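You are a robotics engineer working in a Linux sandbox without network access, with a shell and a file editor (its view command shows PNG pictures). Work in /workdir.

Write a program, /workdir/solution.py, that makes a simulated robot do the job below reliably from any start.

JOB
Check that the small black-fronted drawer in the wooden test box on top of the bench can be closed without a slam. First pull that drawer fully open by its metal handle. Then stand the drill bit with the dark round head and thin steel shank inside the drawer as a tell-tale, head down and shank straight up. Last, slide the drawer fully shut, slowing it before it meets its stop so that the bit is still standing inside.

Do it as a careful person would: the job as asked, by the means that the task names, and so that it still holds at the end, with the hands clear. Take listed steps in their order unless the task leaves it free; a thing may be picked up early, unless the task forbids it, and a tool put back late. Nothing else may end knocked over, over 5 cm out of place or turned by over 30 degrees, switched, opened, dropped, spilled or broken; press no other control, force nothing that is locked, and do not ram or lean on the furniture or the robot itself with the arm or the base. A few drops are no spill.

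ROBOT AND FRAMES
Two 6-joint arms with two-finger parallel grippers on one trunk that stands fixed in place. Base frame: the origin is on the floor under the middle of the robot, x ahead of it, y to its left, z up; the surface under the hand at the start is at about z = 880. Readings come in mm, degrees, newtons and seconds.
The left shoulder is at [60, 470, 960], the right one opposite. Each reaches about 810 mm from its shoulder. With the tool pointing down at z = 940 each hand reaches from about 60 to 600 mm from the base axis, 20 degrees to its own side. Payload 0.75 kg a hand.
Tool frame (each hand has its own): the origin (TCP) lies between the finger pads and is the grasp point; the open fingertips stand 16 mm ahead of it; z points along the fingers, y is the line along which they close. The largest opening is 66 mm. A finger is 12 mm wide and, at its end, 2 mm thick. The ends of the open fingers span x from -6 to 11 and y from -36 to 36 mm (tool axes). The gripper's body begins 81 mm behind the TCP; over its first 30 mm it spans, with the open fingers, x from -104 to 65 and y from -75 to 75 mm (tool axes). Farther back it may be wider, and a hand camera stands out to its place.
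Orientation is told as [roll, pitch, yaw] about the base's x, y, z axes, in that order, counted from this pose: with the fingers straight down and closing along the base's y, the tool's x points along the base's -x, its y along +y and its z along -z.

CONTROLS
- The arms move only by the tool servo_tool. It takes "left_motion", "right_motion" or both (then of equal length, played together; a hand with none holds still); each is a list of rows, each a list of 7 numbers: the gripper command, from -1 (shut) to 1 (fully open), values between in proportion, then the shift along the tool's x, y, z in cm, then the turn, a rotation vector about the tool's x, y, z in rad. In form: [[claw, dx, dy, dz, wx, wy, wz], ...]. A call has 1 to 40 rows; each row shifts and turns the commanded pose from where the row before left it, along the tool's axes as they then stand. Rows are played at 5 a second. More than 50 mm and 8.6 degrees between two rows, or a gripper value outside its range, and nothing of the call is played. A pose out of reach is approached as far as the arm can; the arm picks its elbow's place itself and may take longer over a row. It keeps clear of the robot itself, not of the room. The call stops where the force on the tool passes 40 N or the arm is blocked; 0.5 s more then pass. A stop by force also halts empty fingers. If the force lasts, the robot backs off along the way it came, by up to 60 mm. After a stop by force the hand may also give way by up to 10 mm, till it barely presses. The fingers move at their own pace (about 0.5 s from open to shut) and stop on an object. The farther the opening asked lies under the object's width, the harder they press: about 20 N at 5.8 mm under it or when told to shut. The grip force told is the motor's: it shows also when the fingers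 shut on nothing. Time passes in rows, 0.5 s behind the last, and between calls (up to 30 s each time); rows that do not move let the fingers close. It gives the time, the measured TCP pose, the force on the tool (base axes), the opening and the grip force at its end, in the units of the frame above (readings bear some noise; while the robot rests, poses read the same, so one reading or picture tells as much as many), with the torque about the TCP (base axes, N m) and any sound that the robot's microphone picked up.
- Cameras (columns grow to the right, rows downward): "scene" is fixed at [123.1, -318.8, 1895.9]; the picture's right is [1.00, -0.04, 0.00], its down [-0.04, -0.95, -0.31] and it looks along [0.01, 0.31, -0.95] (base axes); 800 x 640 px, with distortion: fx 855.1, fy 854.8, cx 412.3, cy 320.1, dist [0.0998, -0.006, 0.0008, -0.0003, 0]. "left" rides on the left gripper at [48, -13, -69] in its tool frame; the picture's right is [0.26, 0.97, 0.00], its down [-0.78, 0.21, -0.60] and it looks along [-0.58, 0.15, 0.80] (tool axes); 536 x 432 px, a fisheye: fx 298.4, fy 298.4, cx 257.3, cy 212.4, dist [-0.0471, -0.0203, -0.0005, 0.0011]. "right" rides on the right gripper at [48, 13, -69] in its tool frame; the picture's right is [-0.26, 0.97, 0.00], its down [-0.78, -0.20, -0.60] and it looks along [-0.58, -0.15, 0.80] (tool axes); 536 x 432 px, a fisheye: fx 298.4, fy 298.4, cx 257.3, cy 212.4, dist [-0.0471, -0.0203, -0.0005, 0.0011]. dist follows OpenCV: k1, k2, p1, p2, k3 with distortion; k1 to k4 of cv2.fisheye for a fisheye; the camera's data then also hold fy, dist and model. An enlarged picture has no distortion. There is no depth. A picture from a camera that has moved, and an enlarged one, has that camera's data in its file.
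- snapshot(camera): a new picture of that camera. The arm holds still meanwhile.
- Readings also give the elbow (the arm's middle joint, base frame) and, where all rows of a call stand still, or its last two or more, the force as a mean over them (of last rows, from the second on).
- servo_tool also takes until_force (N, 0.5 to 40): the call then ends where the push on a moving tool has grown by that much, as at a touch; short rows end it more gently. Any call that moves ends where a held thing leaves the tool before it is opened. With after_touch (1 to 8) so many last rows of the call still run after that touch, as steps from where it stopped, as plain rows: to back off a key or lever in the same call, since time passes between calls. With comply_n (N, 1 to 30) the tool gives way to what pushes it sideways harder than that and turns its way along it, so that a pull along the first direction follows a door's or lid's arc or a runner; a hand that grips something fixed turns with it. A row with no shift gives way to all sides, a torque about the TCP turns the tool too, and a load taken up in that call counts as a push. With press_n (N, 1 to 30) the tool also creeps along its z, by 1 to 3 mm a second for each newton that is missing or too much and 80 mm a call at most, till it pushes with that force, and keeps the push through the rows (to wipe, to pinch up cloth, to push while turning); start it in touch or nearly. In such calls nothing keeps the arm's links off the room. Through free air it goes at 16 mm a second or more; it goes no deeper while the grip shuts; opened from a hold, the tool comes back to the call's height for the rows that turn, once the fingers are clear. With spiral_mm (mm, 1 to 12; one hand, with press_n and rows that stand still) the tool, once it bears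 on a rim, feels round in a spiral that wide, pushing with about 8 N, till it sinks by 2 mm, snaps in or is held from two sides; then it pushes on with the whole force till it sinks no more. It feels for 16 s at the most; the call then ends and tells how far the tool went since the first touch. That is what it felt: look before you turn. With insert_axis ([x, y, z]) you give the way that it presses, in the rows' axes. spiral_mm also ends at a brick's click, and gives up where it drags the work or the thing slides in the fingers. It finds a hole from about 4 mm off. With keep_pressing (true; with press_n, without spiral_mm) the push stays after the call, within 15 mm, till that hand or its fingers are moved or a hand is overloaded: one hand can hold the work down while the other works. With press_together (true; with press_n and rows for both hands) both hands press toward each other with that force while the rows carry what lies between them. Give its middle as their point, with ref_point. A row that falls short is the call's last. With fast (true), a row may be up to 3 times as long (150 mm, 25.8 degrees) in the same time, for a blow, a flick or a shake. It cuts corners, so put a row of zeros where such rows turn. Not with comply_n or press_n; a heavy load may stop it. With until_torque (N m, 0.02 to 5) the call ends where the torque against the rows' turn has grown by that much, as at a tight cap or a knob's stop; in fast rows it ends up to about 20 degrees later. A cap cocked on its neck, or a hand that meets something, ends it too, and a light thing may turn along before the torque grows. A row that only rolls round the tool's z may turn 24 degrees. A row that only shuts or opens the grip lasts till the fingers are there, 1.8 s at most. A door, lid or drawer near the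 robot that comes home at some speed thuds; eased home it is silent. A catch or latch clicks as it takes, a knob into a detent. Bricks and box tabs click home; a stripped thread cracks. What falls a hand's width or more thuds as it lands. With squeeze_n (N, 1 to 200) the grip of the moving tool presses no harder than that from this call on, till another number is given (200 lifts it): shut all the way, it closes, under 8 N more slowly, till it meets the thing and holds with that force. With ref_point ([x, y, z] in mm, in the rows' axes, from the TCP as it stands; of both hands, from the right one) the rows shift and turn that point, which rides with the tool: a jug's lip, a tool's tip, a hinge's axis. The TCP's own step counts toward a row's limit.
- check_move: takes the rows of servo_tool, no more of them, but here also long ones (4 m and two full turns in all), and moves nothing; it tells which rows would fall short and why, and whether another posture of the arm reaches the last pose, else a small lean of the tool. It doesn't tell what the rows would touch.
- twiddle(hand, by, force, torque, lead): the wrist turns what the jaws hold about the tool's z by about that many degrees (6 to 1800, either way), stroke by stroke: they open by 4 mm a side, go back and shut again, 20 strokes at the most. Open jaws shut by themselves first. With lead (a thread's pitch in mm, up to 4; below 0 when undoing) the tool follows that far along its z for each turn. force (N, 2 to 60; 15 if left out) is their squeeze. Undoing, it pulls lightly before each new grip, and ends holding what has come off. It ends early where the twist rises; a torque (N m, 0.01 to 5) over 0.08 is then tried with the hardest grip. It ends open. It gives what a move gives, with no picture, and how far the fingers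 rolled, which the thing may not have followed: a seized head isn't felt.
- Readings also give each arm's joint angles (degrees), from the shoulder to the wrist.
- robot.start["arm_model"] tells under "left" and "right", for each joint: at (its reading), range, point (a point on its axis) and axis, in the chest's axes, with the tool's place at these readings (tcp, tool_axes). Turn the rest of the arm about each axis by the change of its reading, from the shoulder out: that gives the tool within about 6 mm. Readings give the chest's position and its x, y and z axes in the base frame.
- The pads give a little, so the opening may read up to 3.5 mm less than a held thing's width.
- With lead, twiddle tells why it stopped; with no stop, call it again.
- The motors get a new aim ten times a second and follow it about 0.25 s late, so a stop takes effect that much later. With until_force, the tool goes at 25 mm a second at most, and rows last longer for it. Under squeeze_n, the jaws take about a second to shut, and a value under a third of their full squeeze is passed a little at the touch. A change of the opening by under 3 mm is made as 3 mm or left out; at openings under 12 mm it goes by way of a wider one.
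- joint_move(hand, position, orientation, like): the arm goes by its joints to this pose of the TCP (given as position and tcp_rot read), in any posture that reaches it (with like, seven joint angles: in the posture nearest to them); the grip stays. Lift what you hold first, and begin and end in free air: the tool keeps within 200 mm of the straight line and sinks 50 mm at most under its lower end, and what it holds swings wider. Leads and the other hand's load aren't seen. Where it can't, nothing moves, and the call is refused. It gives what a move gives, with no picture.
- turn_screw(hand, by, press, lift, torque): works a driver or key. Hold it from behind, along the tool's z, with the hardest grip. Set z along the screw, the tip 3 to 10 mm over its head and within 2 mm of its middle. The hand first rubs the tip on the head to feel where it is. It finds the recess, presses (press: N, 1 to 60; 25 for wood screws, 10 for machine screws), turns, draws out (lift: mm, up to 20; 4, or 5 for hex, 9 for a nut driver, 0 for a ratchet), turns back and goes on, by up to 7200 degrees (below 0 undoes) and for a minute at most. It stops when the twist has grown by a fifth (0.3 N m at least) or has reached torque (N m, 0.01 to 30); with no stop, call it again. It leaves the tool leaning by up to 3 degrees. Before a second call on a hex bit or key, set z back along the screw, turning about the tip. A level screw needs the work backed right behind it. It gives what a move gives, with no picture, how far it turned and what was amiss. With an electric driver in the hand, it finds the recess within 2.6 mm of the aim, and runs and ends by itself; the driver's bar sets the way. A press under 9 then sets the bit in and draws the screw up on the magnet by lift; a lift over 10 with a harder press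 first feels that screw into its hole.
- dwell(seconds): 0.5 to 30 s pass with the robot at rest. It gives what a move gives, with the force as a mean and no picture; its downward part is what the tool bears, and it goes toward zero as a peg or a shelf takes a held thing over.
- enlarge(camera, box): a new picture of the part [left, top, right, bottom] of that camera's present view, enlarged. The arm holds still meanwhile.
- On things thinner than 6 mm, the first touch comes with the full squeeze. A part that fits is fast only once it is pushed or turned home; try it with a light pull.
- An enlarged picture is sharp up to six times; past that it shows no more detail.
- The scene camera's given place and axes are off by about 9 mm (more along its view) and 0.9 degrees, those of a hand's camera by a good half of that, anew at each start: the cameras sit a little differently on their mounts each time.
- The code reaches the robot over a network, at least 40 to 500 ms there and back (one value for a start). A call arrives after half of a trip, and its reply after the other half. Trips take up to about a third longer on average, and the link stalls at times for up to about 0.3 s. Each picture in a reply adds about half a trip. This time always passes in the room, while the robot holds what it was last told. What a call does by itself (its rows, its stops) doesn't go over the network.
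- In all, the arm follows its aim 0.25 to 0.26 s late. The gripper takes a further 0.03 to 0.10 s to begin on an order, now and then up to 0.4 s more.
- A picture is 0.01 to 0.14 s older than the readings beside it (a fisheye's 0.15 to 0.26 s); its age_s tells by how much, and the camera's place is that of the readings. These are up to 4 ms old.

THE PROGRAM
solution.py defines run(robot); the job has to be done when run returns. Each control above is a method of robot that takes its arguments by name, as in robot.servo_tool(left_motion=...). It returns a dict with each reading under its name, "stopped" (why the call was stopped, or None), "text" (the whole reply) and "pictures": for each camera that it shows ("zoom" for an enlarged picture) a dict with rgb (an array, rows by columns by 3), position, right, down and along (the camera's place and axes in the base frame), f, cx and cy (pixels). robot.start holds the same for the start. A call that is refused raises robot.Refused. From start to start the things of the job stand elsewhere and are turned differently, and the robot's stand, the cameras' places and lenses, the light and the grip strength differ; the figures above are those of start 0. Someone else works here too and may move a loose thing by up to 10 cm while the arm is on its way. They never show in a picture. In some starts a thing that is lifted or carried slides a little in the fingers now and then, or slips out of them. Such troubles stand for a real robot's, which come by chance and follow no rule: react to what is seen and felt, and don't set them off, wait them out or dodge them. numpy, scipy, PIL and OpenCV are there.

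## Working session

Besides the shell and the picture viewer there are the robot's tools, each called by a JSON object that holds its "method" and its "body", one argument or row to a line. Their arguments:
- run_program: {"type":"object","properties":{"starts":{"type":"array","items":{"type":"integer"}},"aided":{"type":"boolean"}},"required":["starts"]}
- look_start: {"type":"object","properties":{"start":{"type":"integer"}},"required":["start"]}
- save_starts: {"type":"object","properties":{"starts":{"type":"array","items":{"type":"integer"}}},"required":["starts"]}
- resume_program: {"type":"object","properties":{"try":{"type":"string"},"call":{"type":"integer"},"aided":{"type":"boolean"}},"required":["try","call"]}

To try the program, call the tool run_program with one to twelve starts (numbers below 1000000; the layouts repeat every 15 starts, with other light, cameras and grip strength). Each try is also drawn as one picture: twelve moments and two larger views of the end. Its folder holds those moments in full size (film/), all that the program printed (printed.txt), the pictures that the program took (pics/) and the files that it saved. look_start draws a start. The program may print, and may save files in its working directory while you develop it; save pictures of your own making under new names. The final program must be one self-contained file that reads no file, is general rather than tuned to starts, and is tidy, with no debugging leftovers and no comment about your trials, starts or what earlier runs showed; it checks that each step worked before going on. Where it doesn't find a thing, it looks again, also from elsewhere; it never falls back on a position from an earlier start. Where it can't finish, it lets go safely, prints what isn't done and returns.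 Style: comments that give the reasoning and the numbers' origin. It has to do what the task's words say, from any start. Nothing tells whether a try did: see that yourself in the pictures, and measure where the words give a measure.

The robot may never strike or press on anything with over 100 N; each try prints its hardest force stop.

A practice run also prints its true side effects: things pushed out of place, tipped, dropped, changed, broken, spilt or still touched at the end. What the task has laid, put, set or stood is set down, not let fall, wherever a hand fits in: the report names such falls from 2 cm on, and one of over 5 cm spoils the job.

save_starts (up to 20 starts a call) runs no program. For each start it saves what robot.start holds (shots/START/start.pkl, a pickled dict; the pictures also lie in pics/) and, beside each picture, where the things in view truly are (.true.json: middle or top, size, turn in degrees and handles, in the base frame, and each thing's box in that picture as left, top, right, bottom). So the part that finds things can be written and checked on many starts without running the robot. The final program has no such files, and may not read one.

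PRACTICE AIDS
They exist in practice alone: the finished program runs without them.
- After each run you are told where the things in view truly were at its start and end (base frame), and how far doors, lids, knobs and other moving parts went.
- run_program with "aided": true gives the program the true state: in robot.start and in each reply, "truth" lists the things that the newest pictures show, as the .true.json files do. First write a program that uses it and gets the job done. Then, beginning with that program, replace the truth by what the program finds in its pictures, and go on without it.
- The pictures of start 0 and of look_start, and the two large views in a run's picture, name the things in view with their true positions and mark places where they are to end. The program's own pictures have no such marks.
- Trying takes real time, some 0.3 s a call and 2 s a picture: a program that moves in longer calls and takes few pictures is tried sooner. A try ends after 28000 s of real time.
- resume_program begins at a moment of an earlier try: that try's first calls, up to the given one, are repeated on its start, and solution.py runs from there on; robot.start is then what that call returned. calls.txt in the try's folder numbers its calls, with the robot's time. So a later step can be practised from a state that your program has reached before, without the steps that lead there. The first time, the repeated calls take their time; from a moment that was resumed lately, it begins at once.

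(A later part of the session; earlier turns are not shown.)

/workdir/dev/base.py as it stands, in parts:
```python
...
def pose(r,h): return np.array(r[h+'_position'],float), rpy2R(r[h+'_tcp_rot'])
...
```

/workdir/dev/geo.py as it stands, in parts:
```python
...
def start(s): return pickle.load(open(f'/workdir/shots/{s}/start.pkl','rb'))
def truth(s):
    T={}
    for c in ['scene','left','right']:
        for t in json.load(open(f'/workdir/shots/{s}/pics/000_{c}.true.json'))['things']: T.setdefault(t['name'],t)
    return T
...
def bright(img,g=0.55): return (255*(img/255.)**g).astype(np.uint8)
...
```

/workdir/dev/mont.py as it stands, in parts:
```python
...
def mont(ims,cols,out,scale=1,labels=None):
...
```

```bash
cd /workdir/dev; cat > core0.py <<'EOF'
import cv2
import numpy as np
from scipy.optimize import least_squares
from scipy.spatial.transform import Rotation

def unit(v):
    return v / (np.linalg.norm(v, axis=-1, keepdims=True) + 1e-9)

def turn(vector):
    return Rotation.from_rotvec(vector, degrees=True).as_matrix()

class View:
    def __init__(self, pic):
        self.eye = np.array(pic["position"], float)
        self.axes = np.array([pic["right"], pic["down"], pic["along"]], float)
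        self.focal = np.array([pic["f"], pic.get("fy", pic["f"])])
        self.centre = np.array([pic["cx"], pic["cy"]])
        self.fisheye = pic.get("model") == "fisheye"
        self.k = np.zeros(5) if pic.get("dist") is None else np.array(pic["dist"], float)
        self.grey = cv2.GaussianBlur(pic["rgb"].astype(np.float32).mean(axis=2), (0, 0), 0.7)
        self.rgb=pic['rgb']
        if self.fisheye:
            rows, cols = np.indices(self.grey.shape)
            self.grey[np.hypot(cols - self.centre[0], rows - self.centre[1]) > 0.96 * self.focal[0]] = np.nan

    def pixel(self, points):
        x, y, z = np.moveaxis((points - self.eye) @ self.axes.T, -1, 0)
        k = self.k
        if self.fisheye:
            r = np.hypot(x, y) + 1e-9
            a = np.minimum(np.arctan2(r, z), 1.4)
            s = a * a
            scale = a * (1 + s * (k[0] + s * (k[1] + s * (k[2] + s * k[3])))) / r
            x, y = x * scale, y * scale
        else:
            z = np.maximum(z, 1.0)
            x, y = x / z, y / z
            s = np.minimum(x * x + y * y, 4.0)
            scale = 1 + s * (k[0] + s * (k[1] + s * k[4]))
            x, y = (x * scale + 2 * k[2] * x * y + k[3] * (s + 2 * x * x),
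                    y * scale + 2 * k[3] * x * y + k[2] * (s + 2 * y * y))
        return np.stack([x, y], axis=-1) * self.focal + self.centre

def sample(image, pixels):
    from scipy.ndimage import map_coordinates
    return map_coordinates(image, [pixels[..., 1], pixels[..., 0]], order=1, cval=np.nan)
EOF
python3 - <<'EOF'
from geo import *
from core0 import *
ims=[]
for h in('right','left'):
  for s in(-1,1):
    acc=[]
    X,Z=np.meshgrid(np.arange(-40,60,.25),np.arange(-75,30,.25))
    for n in (5,):
        st=start(n);v=View(st['pictures'][h]);P,R=pose(st,h)
        u=v.pixel(np.stack([X,0*X+s*33,Z],-1)@R.T+P).astype(np.float32)
        im=cv2.remap(bright(v.rgb,.45),u[...,0],u[...,1],cv2.INTER_LINEAR)
    for x in range(-40,60,10): cv2.line(im,((x+40)*4,0),((x+40)*4,420),(0,200 if x else 0,0 if x else 255),1)
    for z in range(-70,30,10): cv2.line(im,(0,(z+75)*4),(400,(z+75)*4),(0,200 if z else 0,0 if z else 255),1)
    ims.append(im)
mont(ims,4,'/workdir/view/a.png')
EOF
```

```text
(no output)
```

View /workdir/view/a.png

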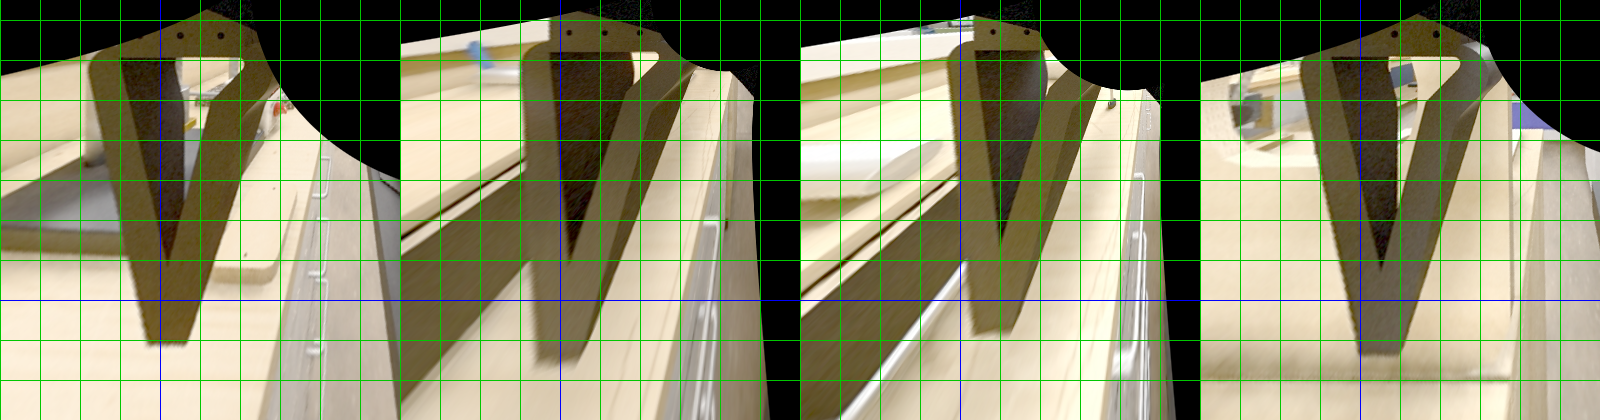

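```bash
cd /workdir/dev; cat >> core0.py <<'EOF'

def edge(a, b, light, count, signed=True):
    """Samples along a straight edge: place, direction, the way to its lighter side, and whether that side is sure."""
    a, b = np.array(a, float), np.array(b, float)
    places = a + (b - a) * ((np.arange(count) + 0.5) / count)[:, None]
    return np.hstack([places, np.tile([*unit(b - a), *light, signed], (count, 1))])

def match(view, edges, place, axes, reach):
    points = edges[:, :3] @ axes.T + place
    pixels = view.pixel(points)
    along = unit(view.pixel(points + edges[:, 3:6] @ axes.T) - pixels)
    across = along[:, ::-1] * [1, -1]
    to_light = view.pixel(points + edges[:, 6:9] @ axes.T) - pixels
    across *= np.where((across * to_light).sum(axis=1) < 0, -1, 1)[:, None]
    steps = np.arange(-reach - 1.5, reach + 1.6, 0.5)
    line = pixels[:, None] + steps[:, None] * across[:, None]
    profile = sum(sample(view.grey, line + d * along[:, None]) for d in (-1.5, 0, 1.5)) / 3
    seen = np.isfinite(profile[:, len(steps) // 2 - 4:len(steps) // 2 + 5]).all(axis=1)
    rise = np.nan_to_num(profile[:, 4:] - profile[:, :-4])
    rise = np.where(edges[:, 9:] > 0, rise, np.abs(rise))
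    level = np.nan_to_num(profile[:, 4:] + profile[:, :-4]) / 2 + 25
    peak = (rise[:, 1:-1] >= rise[:, :-2]) & (rise[:, 1:-1] > rise[:, 2:])
    steps = steps[3:-3]
    contrast = np.where(peak, (rise / level)[:, 1:-1], 0)
    best = np.argmax(np.minimum(contrast, 0.3) * (1 - 0.5 * (steps / reach) ** 2), axis=1)
    n = np.arange(len(best))
    before, top, after = rise[n, best], rise[n, best + 1], rise[n, best + 2]
    offset = steps[best] + 0.25 * (before - after) / np.minimum(before - 2 * top + after, -1e-6)
    found = seen & (contrast[n, best] > 0.05)
    return pixels + offset[:, None] * across, across, offset, found, seen

def fit(view, model, place, axes, slack, reaches, prior=None):
    place0, axes0 = prior or (place, axes)
    slack=np.array(slack,float)
    change = np.concatenate([place - place0, Rotation.from_matrix(axes @ axes0.T).as_rotvec(degrees=True)])
    for reach in reaches:
        edges = model((view.eye - place) @ axes)
        target, across, _, found, _ = match(view, edges, place, axes, reach)
        points, target, across = edges[found, :3], target[found], across[found]

        def misses(c):
            return ((view.pixel(points @ (turn(c[3:]) @ axes0).T + place0 + c[:3]) - target) * across).sum(axis=1)

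        for _ in range(4):
            miss = misses(change)
            slope = np.stack([(misses(change + d) - miss) / 0.01 for d in 0.01 * np.eye(6)], axis=1)
            weight = 1 / (1 + (miss / max(0.8, reach / 4)) ** 2)
            normal = (slope.T * weight) @ slope + np.diag(1 / slack ** 2)
            change = change - np.linalg.solve(normal, slope.T @ (weight * miss) + change / slack ** 2)
        place, axes = place0 + change[:3], turn(change[3:]) @ axes0
    _, _, offset, found, seen = match(view, model((view.eye - place) @ axes), place, axes, 3)
    return place, axes, found & (np.abs(offset) < 1.5), seen
EOF
cat > fing.py <<'EOF'
from geo import *
from core0 import *
def fingers(q,gap):
    xa,xb,za,xc,xd,yd,ya=q;E=[]
    for s in(-1,1):
        y=s*gap/2
        A,B=np.array([xa,y,za]),np.array([xb,y,za]);C=np.array([xc,y,-40]);D=np.array([xd,y+s*yd,-30]);A2=A+[0,s*ya,0]
        E+=[edge(A,B,(0,0,1),6),edge(B,C,(-1,0,0),14),edge(A2,D,(1,0,0),14)]
    return np.vstack(E)
data=[]
for s in range(60):
    st=start(s)
    for h in('left','right'):
        data.append((View(st['pictures'][h]),*pose(st,h),66,(s,h)))
q=np.array([5,-5,16,-11,20,8,1.5])
def coarse(v,P,R,E):
    g=np.arange(-12,12.1,2);S=np.stack(np.meshgrid(g,g,g),-1).reshape(-1,3)
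    pts=E[:,:3];N=E[:,6:9]
    L=np.log(v.grey+15)
    a=sample(L,v.pixel((pts+1.5*N+S[:,None])@R.T+P));b=sample(L,v.pixel((pts-1.5*N+S[:,None])@R.T+P))
    sc=np.nan_to_num(np.clip(a-b,-.5,.8)).mean(1);return S[np.argmax(sc)]
poses=[(P+R@coarse(v,P,R,fingers(q,g)),R) for v,P,R,g,_ in data]
for it in range(6):
    E=fingers(q,66);M=[]
    for i,(v,P,R,g,n) in enumerate(data):
        p,r,ok,seen=fit(v,lambda e:E,*poses[i],[5,5,5,.5,.5,.5],(6,3,3),prior=(P,R));poses[i]=(p,r)
        M.append((match(v,E,p,r,3),ok.sum()/len(ok)))
    off=np.array([R.T@(p-P) for (p,r),(v,P,R,g,n) in zip(poses,data)])
    def res(x):
        E=fingers(x[:7],66);o=[]
        for (v,P,R,g,n),(p,r),((t,a,_,f,_),_) in zip(data,poses,M):
            o.append(((v.pixel(E[f,:3]@r.T+p)-t[f])*a[f]).sum(1))
        return np.concatenate(o+[(x[2:3]-16)*100,(x[6:7]-1.5)*30,(x[0:1]+x[1:2])*100])
    o=least_squares(res,q,loss='cauchy');q=o.x
    print(q.round(2),np.median(np.abs(o.fun)).round(2),'off',off.mean(0).round(2),off.std(0).round(2),'sup',np.percentile([m[1] for m in M],[0,5,50]).round(2))
print(off[0::2].mean(0),off[1::2].mean(0),np.abs(off).max(0))
print(np.array([Rotation.from_matrix(R.T@r).as_rotvec(degrees=True) for (p,r),(v,P,R,g,n) in zip(poses,data)]).std(0))
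order=np.argsort([m[1] for m in M])[[0,1,2,60]];ims=[]
for i in order:
    v=data[i][0];im=bright(v.rgb).copy();print(data[i][4],off[i].round(1))
    for u in v.pixel(E[:,:3]@poses[i][1].T+poses[i][0]): cv2.circle(im,tuple(np.round(u).astype(int)),1,(0,255,0),-1)
    ims.append(im)
mont(ims,4,'/workdir/view/a.png',.9)
EOF
time python3 fing.py
```

```text
[  6.4   -4.9   15.93 -11.26  19.07  10.31  -1.87] 0.23 off [ 3.36 -0.38 -1.55] [3.51 3.54 5.8 ] sup [0.35 0.51 0.76]
[  7.07  -4.73  15.88 -11.59  18.67  11.28  -3.48] 0.22 off [ 3.33 -0.37 -1.54] [3.48 3.55 5.85] sup [0.5  0.6  0.78]
[  7.4   -4.51  15.83 -12.    18.53  11.52  -4.13] 0.24 off [ 3.27 -0.37 -1.53] [3.47 3.57 5.87] sup [0.54 0.63 0.76]
[  7.56  -4.14  15.76 -12.72  18.53  11.41  -4.33] 0.26 off [ 3.22 -0.37 -1.54] [3.46 3.58 5.96] sup [0.59 0.63 0.78]
[  7.64  -3.86  15.68 -13.16  18.62  11.06  -4.31] 0.25 off [ 3.16 -0.38 -1.5 ] [3.46 3.63 5.97] sup [0.62 0.68 0.84]
[  7.72  -3.75  15.63 -13.31  18.67  10.82  -4.39] 0.24 off [ 3.14 -0.39 -1.51] [3.44 3.65 5.92] sup [0.6  0.69 0.85]
[ 3.49382197 -1.49495646 -0.98115363] [ 2.78145265  0.72467139 -2.03984717] [12.20855803 12.65898833 12.16564379]
[1.09872209 0.34100262 0.63463449]
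(5, 'left') [ 3.1 -2.3  1.1]
(24, 'right') [-3.2  4.4 11.5]
(52, 'left') [1.9 4.9 5. ]
(5, 'right') [-0.2 -0.1 -2.5]
real	0m14.125s
user	0m13.990s
sys	0m1.828s
```

View /workdir/view/a.png

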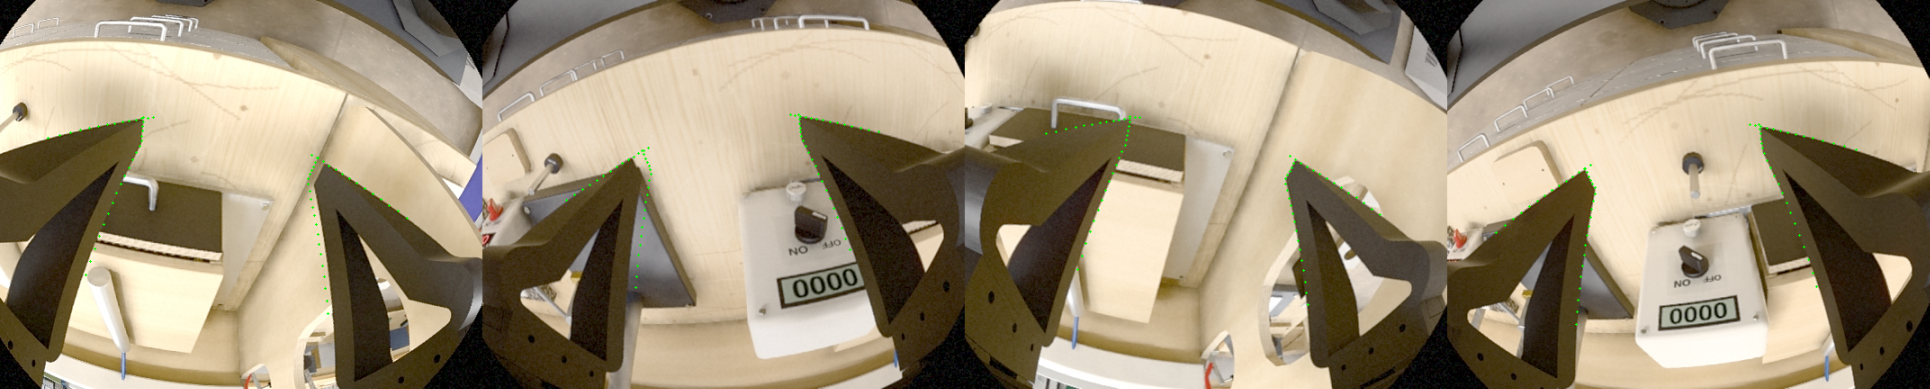

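```bash
cd /workdir/dev; python3 - <<'EOF'
import re
s=open('fing.py').read()
s=s.replace("xa,xb,za,xc,xd,yd,ya=q","xa,xb,za,xc,xd,yd,ya,yc,y0=q").replace("C=np.array([xc,y,-40])","C=np.array([xc,y+s*yc,-40])").replace("y=s*gap/2","y=s*(gap/2+y0)")
s=s.replace("q=np.array([5,-5,16,-11,20,8,1.5])","q=np.array([5,-5,16,-22,20,14,1.,4,0])")
a=s.index("    def res(x):");b=s.index("    print(q.round(2)")
s=s[:a]+'''    # joint step: shape and all camera offsets, by Schur complement
    H=np.zeros((9,9));gq=np.zeros(9);allr=[]
    for (v,P,R,g,n),(p,r),((t,a,_,f,_),_) in zip(data,poses,M):
        c0=np.r_[p-P,Rotation.from_matrix(r@R.T).as_rotvec(degrees=True)]
        fn=lambda x:((v.pixel(fingers(x[:9],66)[f,:3]@(turn(x[12:])@R).T+P+x[9:12])-t[f])*a[f]).sum(1)
        x=np.r_[q,c0];r0=fn(x);J=np.stack([(fn(x+d)-r0)/.01 for d in .01*np.eye(15)],1);w=1/(1+(r0/.7)**2)
        N=(J.T*w)@J;gg=J.T@(w*r0);pr=1/np.array([3.5,3.5,3.5,.4,.4,.4])**2;N[9:,9:]+=np.diag(pr);gg[9:]+=pr*c0
        K=N[:9,9:]@np.linalg.inv(N[9:,9:]);H+=N[:9,:9]-K@N[9:,:9];gq+=gg[:9]-K@gg[9:];allr.append(r0)
    q=q-np.linalg.solve(H+np.eye(9)*.1,gq)
    class o: fun=np.concatenate(allr)
'''+s[b:]
s=s.replace("for it in range(6):","for it in range(10):\n    if it in(3,6): poses=[(P+R@coarse(v,P,R,fingers(q,g)),R) for v,P,R,g,_ in data]").replace("[5,5,5,.5,.5,.5]","[3.5,3.5,3.5,.4,.4,.4]")
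open('fing.py','w').write(s)
EOF
time python3 fing.py
```

```text
[ 12.48   4.24   4.68 -11.51  23.58  10.62   2.2    4.19  -3.77] 0.38 off [ 3.58 -0.46 -2.38] [3.74 3.45 5.13] sup [0.41 0.51 0.63]
[18.24 10.95 -5.85 -0.58 26.24  5.89  1.82  3.02 -7.21] 0.33 off [ 2.11 -0.32 -2.26] [4.12 3.39 5.33] sup [0.18 0.28 0.47]
[ 22.49  16.13 -14.58   7.15  27.09   5.03   2.05   2.42 -10.17] 0.31 off [ 1.2  -0.42 -1.83] [3.93 3.39 5.33] sup [0.1  0.28 0.58]
[ 21.27  14.65 -12.44   4.89  25.52   7.18   1.38   2.61 -10.33] 0.2 off [-1.7  -0.51  2.59] [2.92 4.67 4.23] sup [0.57 0.66 0.9 ]
[ 20.65  13.76 -10.94   3.46  24.69   8.87   1.19   2.75  -9.81] 0.16 off [-0.13 -0.47  0.19] [2.85 4.7  4.05] sup [0.51 0.7  0.9 ]
[ 20.33  13.3  -10.14   2.74  24.34   9.6    1.06   2.82  -9.5 ] 0.13 off [-0.03 -0.48 -0.  ] [2.91 4.56 4.12] sup [0.5  0.69 0.9 ]
[20.08 12.93 -9.56  2.16 24.14  9.96  0.97  2.88 -9.16] 0.13 off [ 0.1  -0.42 -0.31] [2.89 4.61 4.11] sup [0.46 0.71 0.91]
[19.92 12.76 -9.24  1.88 24.03 10.19  1.01  2.91 -9.07] 0.13 off [-0.05 -0.41  0.08] [2.91 4.5  4.18] sup [0.59 0.72 0.91]
[19.84 12.66 -9.06  1.7  23.99 10.27  1.02  2.94 -9.  ] 0.13 off [-0.03 -0.41  0.02] [2.93 4.48 4.19] sup [0.56 0.73 0.91]
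[19.8  12.61 -8.97  1.61 23.96 10.31  1.02  2.95 -8.97] 0.13 off [-0.02 -0.41 -0.01] [2.93 4.47 4.2 ] sup [0.56 0.72 0.91]
[ 0.21430328 -3.98125743  0.66007697] [-0.24533881  3.16513287 -0.67759989] [ 7.75921978 10.71137497 12.67636033]
[0.20496737 0.15302705 0.56753579]
(46, 'left') [3.4 0.9 5.6]
(54, 'left') [-2.5 -4.5 -0.1]
(6, 'left') [ 1.3 -5.2  0.4]
(8, 'right') [  0.4   4.4 -12.7]
real	0m29.907s
user	0m25.601s
sys	0m4.473s
```

View /workdir/view/a.png

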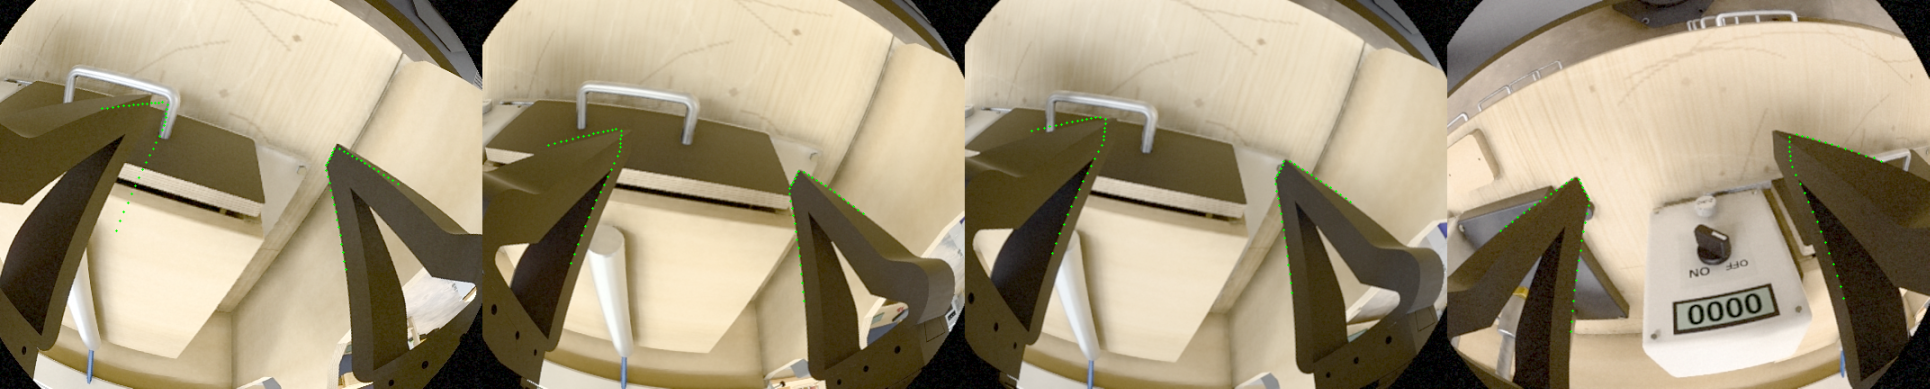

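```bash
cd /workdir/dev; python3 - <<'EOF'
s=open('fing.py').read()
s=s.replace("y+s*yc,-40]","y+s*yc,-35]").replace("y+s*yd,-30]","y+s*yd,-20]").replace("q=np.array([5,-5,16,-22,20,14,1.,4,0])","q=np.array([8,-2,16,-20,15.3,17,1.4,5,0.5])")
s=s.replace("q=q-np.linalg.solve(H+np.eye(9)*.1,gq)","H[2,2]+=1e9;H[8,8]+=3e3;gq[8]+=3e3*(q[8]-.3);q=q-np.linalg.solve(H+np.eye(9)*.1,gq)")
s=s.replace("range(10)","range(6)").replace("in(3,6)","in(3,)")
open('fing.py','w').write(s)
EOF
time python3 fing.py
```

```text
[  9.11  -1.03  16.   -19.05  16.24  16.66   0.79   4.86   0.31] 0.17 off [ 0.65 -0.69 -0.86] [3.97 3.62 5.64] sup [0.53 0.72 0.91]
[  9.16  -0.98  16.   -19.    16.28  16.7    0.78   4.83   0.31] 0.15 off [ 0.03 -0.68 -1.45] [3.93 3.62 5.57] sup [0.66 0.72 0.91]
[  9.17  -0.97  16.   -18.99  16.29  16.67   0.77   4.83   0.31] 0.15 off [-0.01 -0.68 -1.48] [3.94 3.62 5.57] sup [0.66 0.72 0.91]
[  9.15  -1.07  16.   -18.92  16.35  16.2    0.56   4.73   0.3 ] 0.14 off [-0.1  -0.66 -1.17] [3.85 3.5  5.65] sup [0.54 0.72 0.91]
[  9.18  -1.07  16.   -18.89  16.39  16.09   0.46   4.71   0.3 ] 0.14 off [-0.01 -0.66 -1.21] [3.84 3.5  5.65] sup [0.57 0.75 0.91]
[  9.19  -1.07  16.   -18.88  16.4   16.05   0.4    4.7    0.3 ] 0.14 off [-0.01 -0.66 -1.22] [3.84 3.5  5.65] sup [0.54 0.78 0.91]
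[ 0.53266647 -0.97560565 -1.20614124] [-0.54405827 -0.3392938  -1.23636672] [11.64336645  9.99047806 12.37571862]
[0.22440961 0.18789733 0.56937161]
(54, 'left') [-7.7  3.2  7.6]
(6, 'left') [ 1.7 -2.2 -1.4]
(52, 'left') [-1.4  6.1  6. ]
(2, 'right') [-3.7  0.4  3.1]
real	0m28.947s
user	0m24.903s
sys	0m4.219s
```

View /workdir/view/a.png

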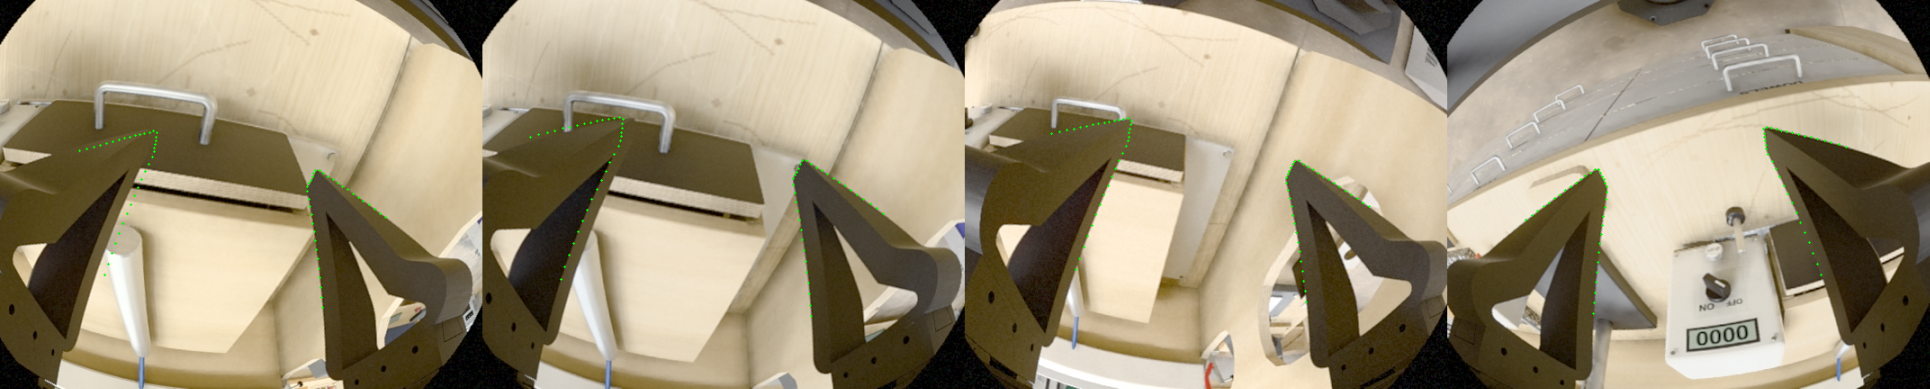

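```bash
cd /workdir/dev; cat >> core0.py <<'EOF'

def finger_edges(gap):
    edges = []
    for side in (-1, 1):
        y = side * (gap / 2 + 0.3)
        near, far = (9.2, y, 16), (-1.1, y, 16)
        edges += [edge(near, far, (0, 0, 1), 6), edge(far, (-18.9, y + side * 4.7, -35), (-1, 0, 0), 14),
                  edge(near, (16.4, y + side * 16.2, -20), (1, 0, 0), 14)]
    return np.vstack(edges)

def hide_fingers(view, tcp, axes, gap):
    mask = np.zeros(view.grey.shape, np.uint8)
    for side in (-1, 1):
        tip = np.array([(9.2, 0.3, 16), (-1.1, 0.3, 16)])
        root = np.array([(-27, 7, -58), (21, 27, -45), (36, 25, -50), (36, 5, -50),(30,45,-65)])
        lines = tip[:, None, None] + np.linspace(0, 1, 8)[:, None] * (root[None, :, None] - tip[:, None, None])
        points = (lines.reshape(-1, 3) + [0, gap / 2, 0]) * [1, side, 1]
        cv2.fillConvexPoly(mask, cv2.convexHull(view.pixel(points @ axes.T + tcp).astype(np.int32)), 1)
    view.grey[cv2.dilate(mask, np.ones((7, 7), np.uint8)) > 0] = np.nan

def calibrate(view, tcp, axes):
    E = finger_edges(66)
    g = np.arange(-14, 14.1, 2)
    shifts = np.stack(np.meshgrid(g, g, g), -1).reshape(-1, 1, 3)
    L = np.log(view.grey + 15)
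    out, ins = (sample(L, view.pixel((E[::2, :3] + d * E[::2, 6:9] + shifts) @ axes.T + tcp)) for d in (1.5, -1.5))
    best = shifts[np.argmax(np.nan_to_num(np.clip(out - ins, -0.5, 0.8)).mean(axis=1)), 0]
    return fit(view, lambda eye: E, tcp + axes @ best, axes, [4, 4, 5, .4, .4, .4], (6, 3, 3), prior=(tcp, axes))

def rod(a, b, radius, eye, count, signed, sign=-1):
    a, b = np.array(a, float), np.array(b, float)
    along = unit(b - a)
    to_eye = eye - a - along * ((eye - a) @ along)
    near = radius / max(np.linalg.norm(to_eye), 1.01 * radius)
    edges = []
    for side in (-1, 1):
        out = near * unit(to_eye) + side * np.sqrt(1 - near ** 2) * np.cross(along, unit(to_eye))
        edges.append(edge(a + radius * out, b + radius * out, sign*out, count, signed))
    return np.vstack(edges)

Q=np.array([34,124,49,-49,45,4.5])
def front_edges(eye,q=None):
    x,w,top,low,leg,r=Q if q is None else q
    return np.vstack([
        edge((x, -w+4, top), (x, w-4, top), (0, 0, 1), 30), edge((x, -w+4, low), (x, w-4, low), (0, 0, -1), 30),
        edge((x, -w, low+4), (x, -w, top-4), (0, -1, 0), 14), edge((x, w, low+4), (x, w, top-4), (0, 1, 0), 14),
        rod((0, -leg+10, 0), (0, leg-10, 0), r, eye, 12, True),
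        rod((10, -leg, 0), (x-6, -leg, 0), r, eye, 4, True), rod((10, leg, 0), (x-6, leg, 0), r, eye, 4, True)])

def search_front(view, xs, ys, zs, yaws, keep=6):
    x,w,top,low,leg,r=Q
    ring = np.array([(x, y, z) for y in np.linspace(-100, 100, 6) for z in (top, low)] + [(x, y, z) for y in (-w, w) for z in (-25, 25)])
    out = np.array([(0, 0, s) for y in range(6) for s in (1, -1)] + [(0, s, 0) for s in (-1, 1) for z in range(2)])
    dark, light = ring - 12 * out, ring + 14 * out
    L = cv2.GaussianBlur(np.log(view.grey + 15), (0, 0), 1.5)
    grid = np.stack(np.meshgrid(xs, ys, zs), -1).reshape(-1, 1, 3)
    found = []
    for yaw in yaws:
        axes = turn([0, 0, yaw])
        a, b = (sample(L, view.pixel(p @ axes.T + grid)) for p in (light, dark))
        score = np.nan_to_num(np.clip(a - b, -1, 1), nan=0.2).mean(axis=1)
        found += [(score[i], grid[i, 0], axes) for i in np.argsort(-score)[:20]]
    found.sort(key=lambda f: -f[0])
    picks = []
    for f in found:
        if len(picks) < keep and all(np.linalg.norm(f[1] - p[1]) > 20 for p in picks):
            picks.append(f)
    return picks
EOF
cat > dr.py <<'EOF'
from geo import *
from core0 import *
import core0,time
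def hand_view(pic,P,R,gap,cal):
    v=View(pic); d,T=cal  # fingers seen at P+R@d, R@T
    hide_fingers(v,P+R@d,R@T,gap)
    A=R@T.T@R.T; v.eye=P+A@(v.eye-P-R@d); v.axes=v.axes@A.T
    return v
def getcal(pics,P,R):
    v=View(pics[0])
    for p in pics[1:]: v.grey=np.maximum(v.grey,View(p).grey)
    p,r,ok,seen=calibrate(v,P,R);return (R.T@(p-P),R.T@r),ok.mean()
if __name__=='__main__':
    data=[]
    for s in range(60):
        st=start(s);H=np.array(truth(s)['test drawer']['handles'][0])
        v=View(st['pictures']['scene'])
        if v.eye[0]<H[0]-100:
            E=front_edges(v.eye-H);g=np.arange(-30,31,3);S=np.stack(np.meshgrid(g,g,[0]),-1).reshape(-1,1,3)+H
            L=np.log(v.grey+15);sc=np.nan_to_num(np.clip(sample(L,v.pixel(E[:,:3]+4*E[:,6:9]+S))-sample(L,v.pixel(E[:,:3]-4*E[:,6:9]+S)),-.5,.5)).mean(1)
            p,r,ok,seen=fit(v,front_edges,S[np.argmax(sc),0],np.eye(3),[15,15,12,.9,.9,.9],(5,3,3),prior=(H,np.eye(3)))
            if ok.mean()>.5: data.append([v,H,p,r,[15,15,12,.9,.9,.9]])
        if st['left_position'][1]>400: continue
        P,R=pose(st,'left');cal,sup=getcal([st['pictures']['left']],P,R)
        if sup<.8: continue
        v=hand_view(st['pictures']['left'],P,R,66,cal);t0=time.time()
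        best=None
        for sc,p,r in search_front(v,np.arange(300,560,10),np.arange(-60,280,10),[933,948,963],np.arange(-24,25,8)):
            p,r,ok,seen=fit(v,front_edges,p,r,[25,25,25,4,4,6],(16,8,4,3))
            if best is None or ok.sum()>best[2].sum(): best=(p,r,ok,seen,sc)
        p,r,ok,seen,sc=best
        print(s,(p-H).round(1),Rotation.from_matrix(r).as_rotvec(degrees=True).round(1),ok.sum(),seen.sum(),ok[88:].sum(),round(sc,2),round(time.time()-t0,1))
        if ok.sum()>.6*seen.sum(): data.append([v,H,p,r,[20,20,12,4,4,4]])
    q=Q.astype(float);print(len(data))
    for it in range(4):
        Hh=np.zeros((6,6));gq=np.zeros(6);allr=[]
        for d in data:
            v,H,p,r,sl=d
            p,r,ok,seen=fit(v,lambda e:front_edges(e,q),p,r,sl,(3,3),prior=(H,np.eye(3)));d[2:4]=p,r
            eye=(v.eye-p)@r;t,a,_,f,_=match(v,front_edges(eye,q),p,r,3)
            c0=np.r_[p-H,Rotation.from_matrix(r).as_rotvec(degrees=True)]
            fn=lambda x:((v.pixel(front_edges(eye,x[:6])[f,:3]@turn(x[9:]).T+H+x[6:9])-t[f])*a[f]).sum(1)
            x=np.r_[q,c0];r0=fn(x);J=np.stack([(fn(x+d)-r0)/.01 for d in .01*np.eye(12)],1);w=1/(1+(r0/.7)**2)
            N=(J.T*w)@J;gg=J.T@(w*r0);pr=1/np.array(sl)**2;N[6:,6:]+=np.diag(pr);gg[6:]+=pr*c0
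            K=N[:6,6:]@np.linalg.inv(N[6:,6:]);Hh+=N[:6,:6]-K@N[6:,:6];gq+=gg[:6]-K@gg[6:];allr.append(r0)
        q=q-np.linalg.solve(Hh,gq);print(q.round(2),np.median(np.abs(np.concatenate(allr))),np.sqrt(np.diag(np.linalg.inv(Hh))).round(2))
EOF
time python3 dr.py
```

```text
0 [12.8  0.3  1.6] [ 4. -5.  0.] 77 105 23 0.65 0.2
2 [ 25.6  -1.6 -10.9] [-1.3  7.6 -2.1] 37 44 2 0.5 0.2
3 [12.7 16.1 -8.5] [ 2.5 -2.   5. ] 78 108 24 0.77 0.2
4 [ -5.2 -11.8  -2.2] [-1.1  0.7 -1.4] 46 46 8 0.59 0.3
5 [-11.5  -1.2  -0.9] [-1.7  1.2 -0.5] 50 60 11 0.56 0.2
7 [ 10.9   1.5 -10.2] [ 0.5  0.5 -0.6] 88 95 31 0.73 0.2
8 [ 19.8  83.5 -30.3] [-0.5  5.6  0. ] 50 89 21 0.42 0.2
10 [ 9.2  8.9 -1.8] [ 1.7 -2.5 -0.1] 49 55 9 0.59 0.3
11 [11.1  2.8  6. ] [0.1 3.6 1.2] 53 94 13 0.61 0.2
12 [-18.5  -4.5   5.4] [-1.5  3.1 -3.6] 70 75 22 0.69 0.2
13 [-12.1 -10.9  12.3] [-4.1  1.  -0. ] 52 53 11 0.57 0.3
15 [-0.6  0.6 11.5] [ 0.8 -9.9 -3.7] 75 99 32 0.6 0.3
17 [-5.3 -6.   8.3] [-0.9 -1.  -1.4] 48 52 9 0.59 0.3
18 [ 37.3  28.3 -26.2] [1.  5.5 3.5] 39 49 3 0.5 0.3
19 [-11.  -13.1  -4.6] [-2.3  1.3 -4.4] 94 100 34 0.8 0.2
20 [ 17.8   5.8 -20.1] [-2.8  9.5 -1.3] 29 32 0 0.41 0.2
21 [ 4.9  5.9 -2.5] [ 0.2 -1.4 -0.1] 36 38 3 0.49 0.2
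24 [-3.5  3.4 -2.7] [-1.3  3.4  1.8] 69 76 20 0.63 0.2
25 [7.8 6.4 4.2] [ 1.7 -3.7  0.8] 69 75 21 0.47 0.2
26 [ 9.   1.5 -0.9] [-0.2  0.   2.8] 54 59 12 0.48 0.3
29 [ 1.9 11.7  4.8] [ 0.4 -3.9  0.5] 71 96 32 0.69 0.3
32 [-3.9  1.8  6.2] [-0.9  0.1 -3.2] 26 26 0 0.4 0.3
33 [ 5.6 19.8  2.7] [ 1.4 -1.7  3.4] 53 67 10 0.59 0.3
34 [-18.9  -8.7  12. ] [-1.6 -2.1 -1.5] 34 35 2 0.5 0.2
35 [-9.4 -0.9 -2.1] [-2.1  1.7 -0.8] 48 52 12 0.5 0.2
36 [ 7.8  2.2 -2.6] [ 0.8 -0.7  1.8] 59 70 16 0.5 0.2
38 [ 3.7 -2.5 -2.5] [-0.7  1.4  1. ] 78 85 25 0.59 0.2
40 [11.6  7.3  2.7] [ 1.6 -2.5  1.7] 49 53 9 0.59 0.2
41 [6.5 2.  0.5] [-0.1  0.   2.6] 62 66 16 0.59 0.2
43 [-1.4 -7.2  6.6] [-2.6  3.8  2.8] 34 40 0 0.51 0.2
47 [3.9 1.2 4.5] [-0.4  1.3 -0.5] 29 30 0 0.5 0.2
49 [-11.8  -9.1   0.1] [-1.7 -0.  -3.7] 52 56 10 0.57 0.2
51 [10.4  4.6 -6.3] [ 0.3 -0.3  0.4] 78 90 25 0.69 0.2
53 [ 0.3 -3.4  5. ] [-1.5  0.2  0.4] 39 40 5 0.48 0.2
55 [8.4 5.  3.9] [ 1.7 -2.4  1.8] 42 51 5 0.51 0.2
58 [ 5.4 -3.6 -0.3] [-3.1  3.7  0.9] 27 28 0 0.43 0.2
69
[ 34.19 124.67  49.7  -50.69  45.16   4.15] 0.20220396609867552 [0.14 0.26 0.24 0.45 0.12 0.04]
[ 34.42 124.89  49.49 -51.39  45.13   3.8 ] 0.20383589642778488 [0.13 0.26 0.25 0.46 0.11 0.04]
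[ 34.82 125.07  48.87 -52.19  45.08   3.44] 0.19480822923540025 [0.13 0.26 0.25 0.47 0.11 0.04]
[ 35.28 125.21  48.26 -52.9   45.02   3.11] 0.1789429032895579 [0.12 0.26 0.24 0.46 0.11 0.04]
real	0m22.058s
user	0m21.208s
sys	0m0.656s
```

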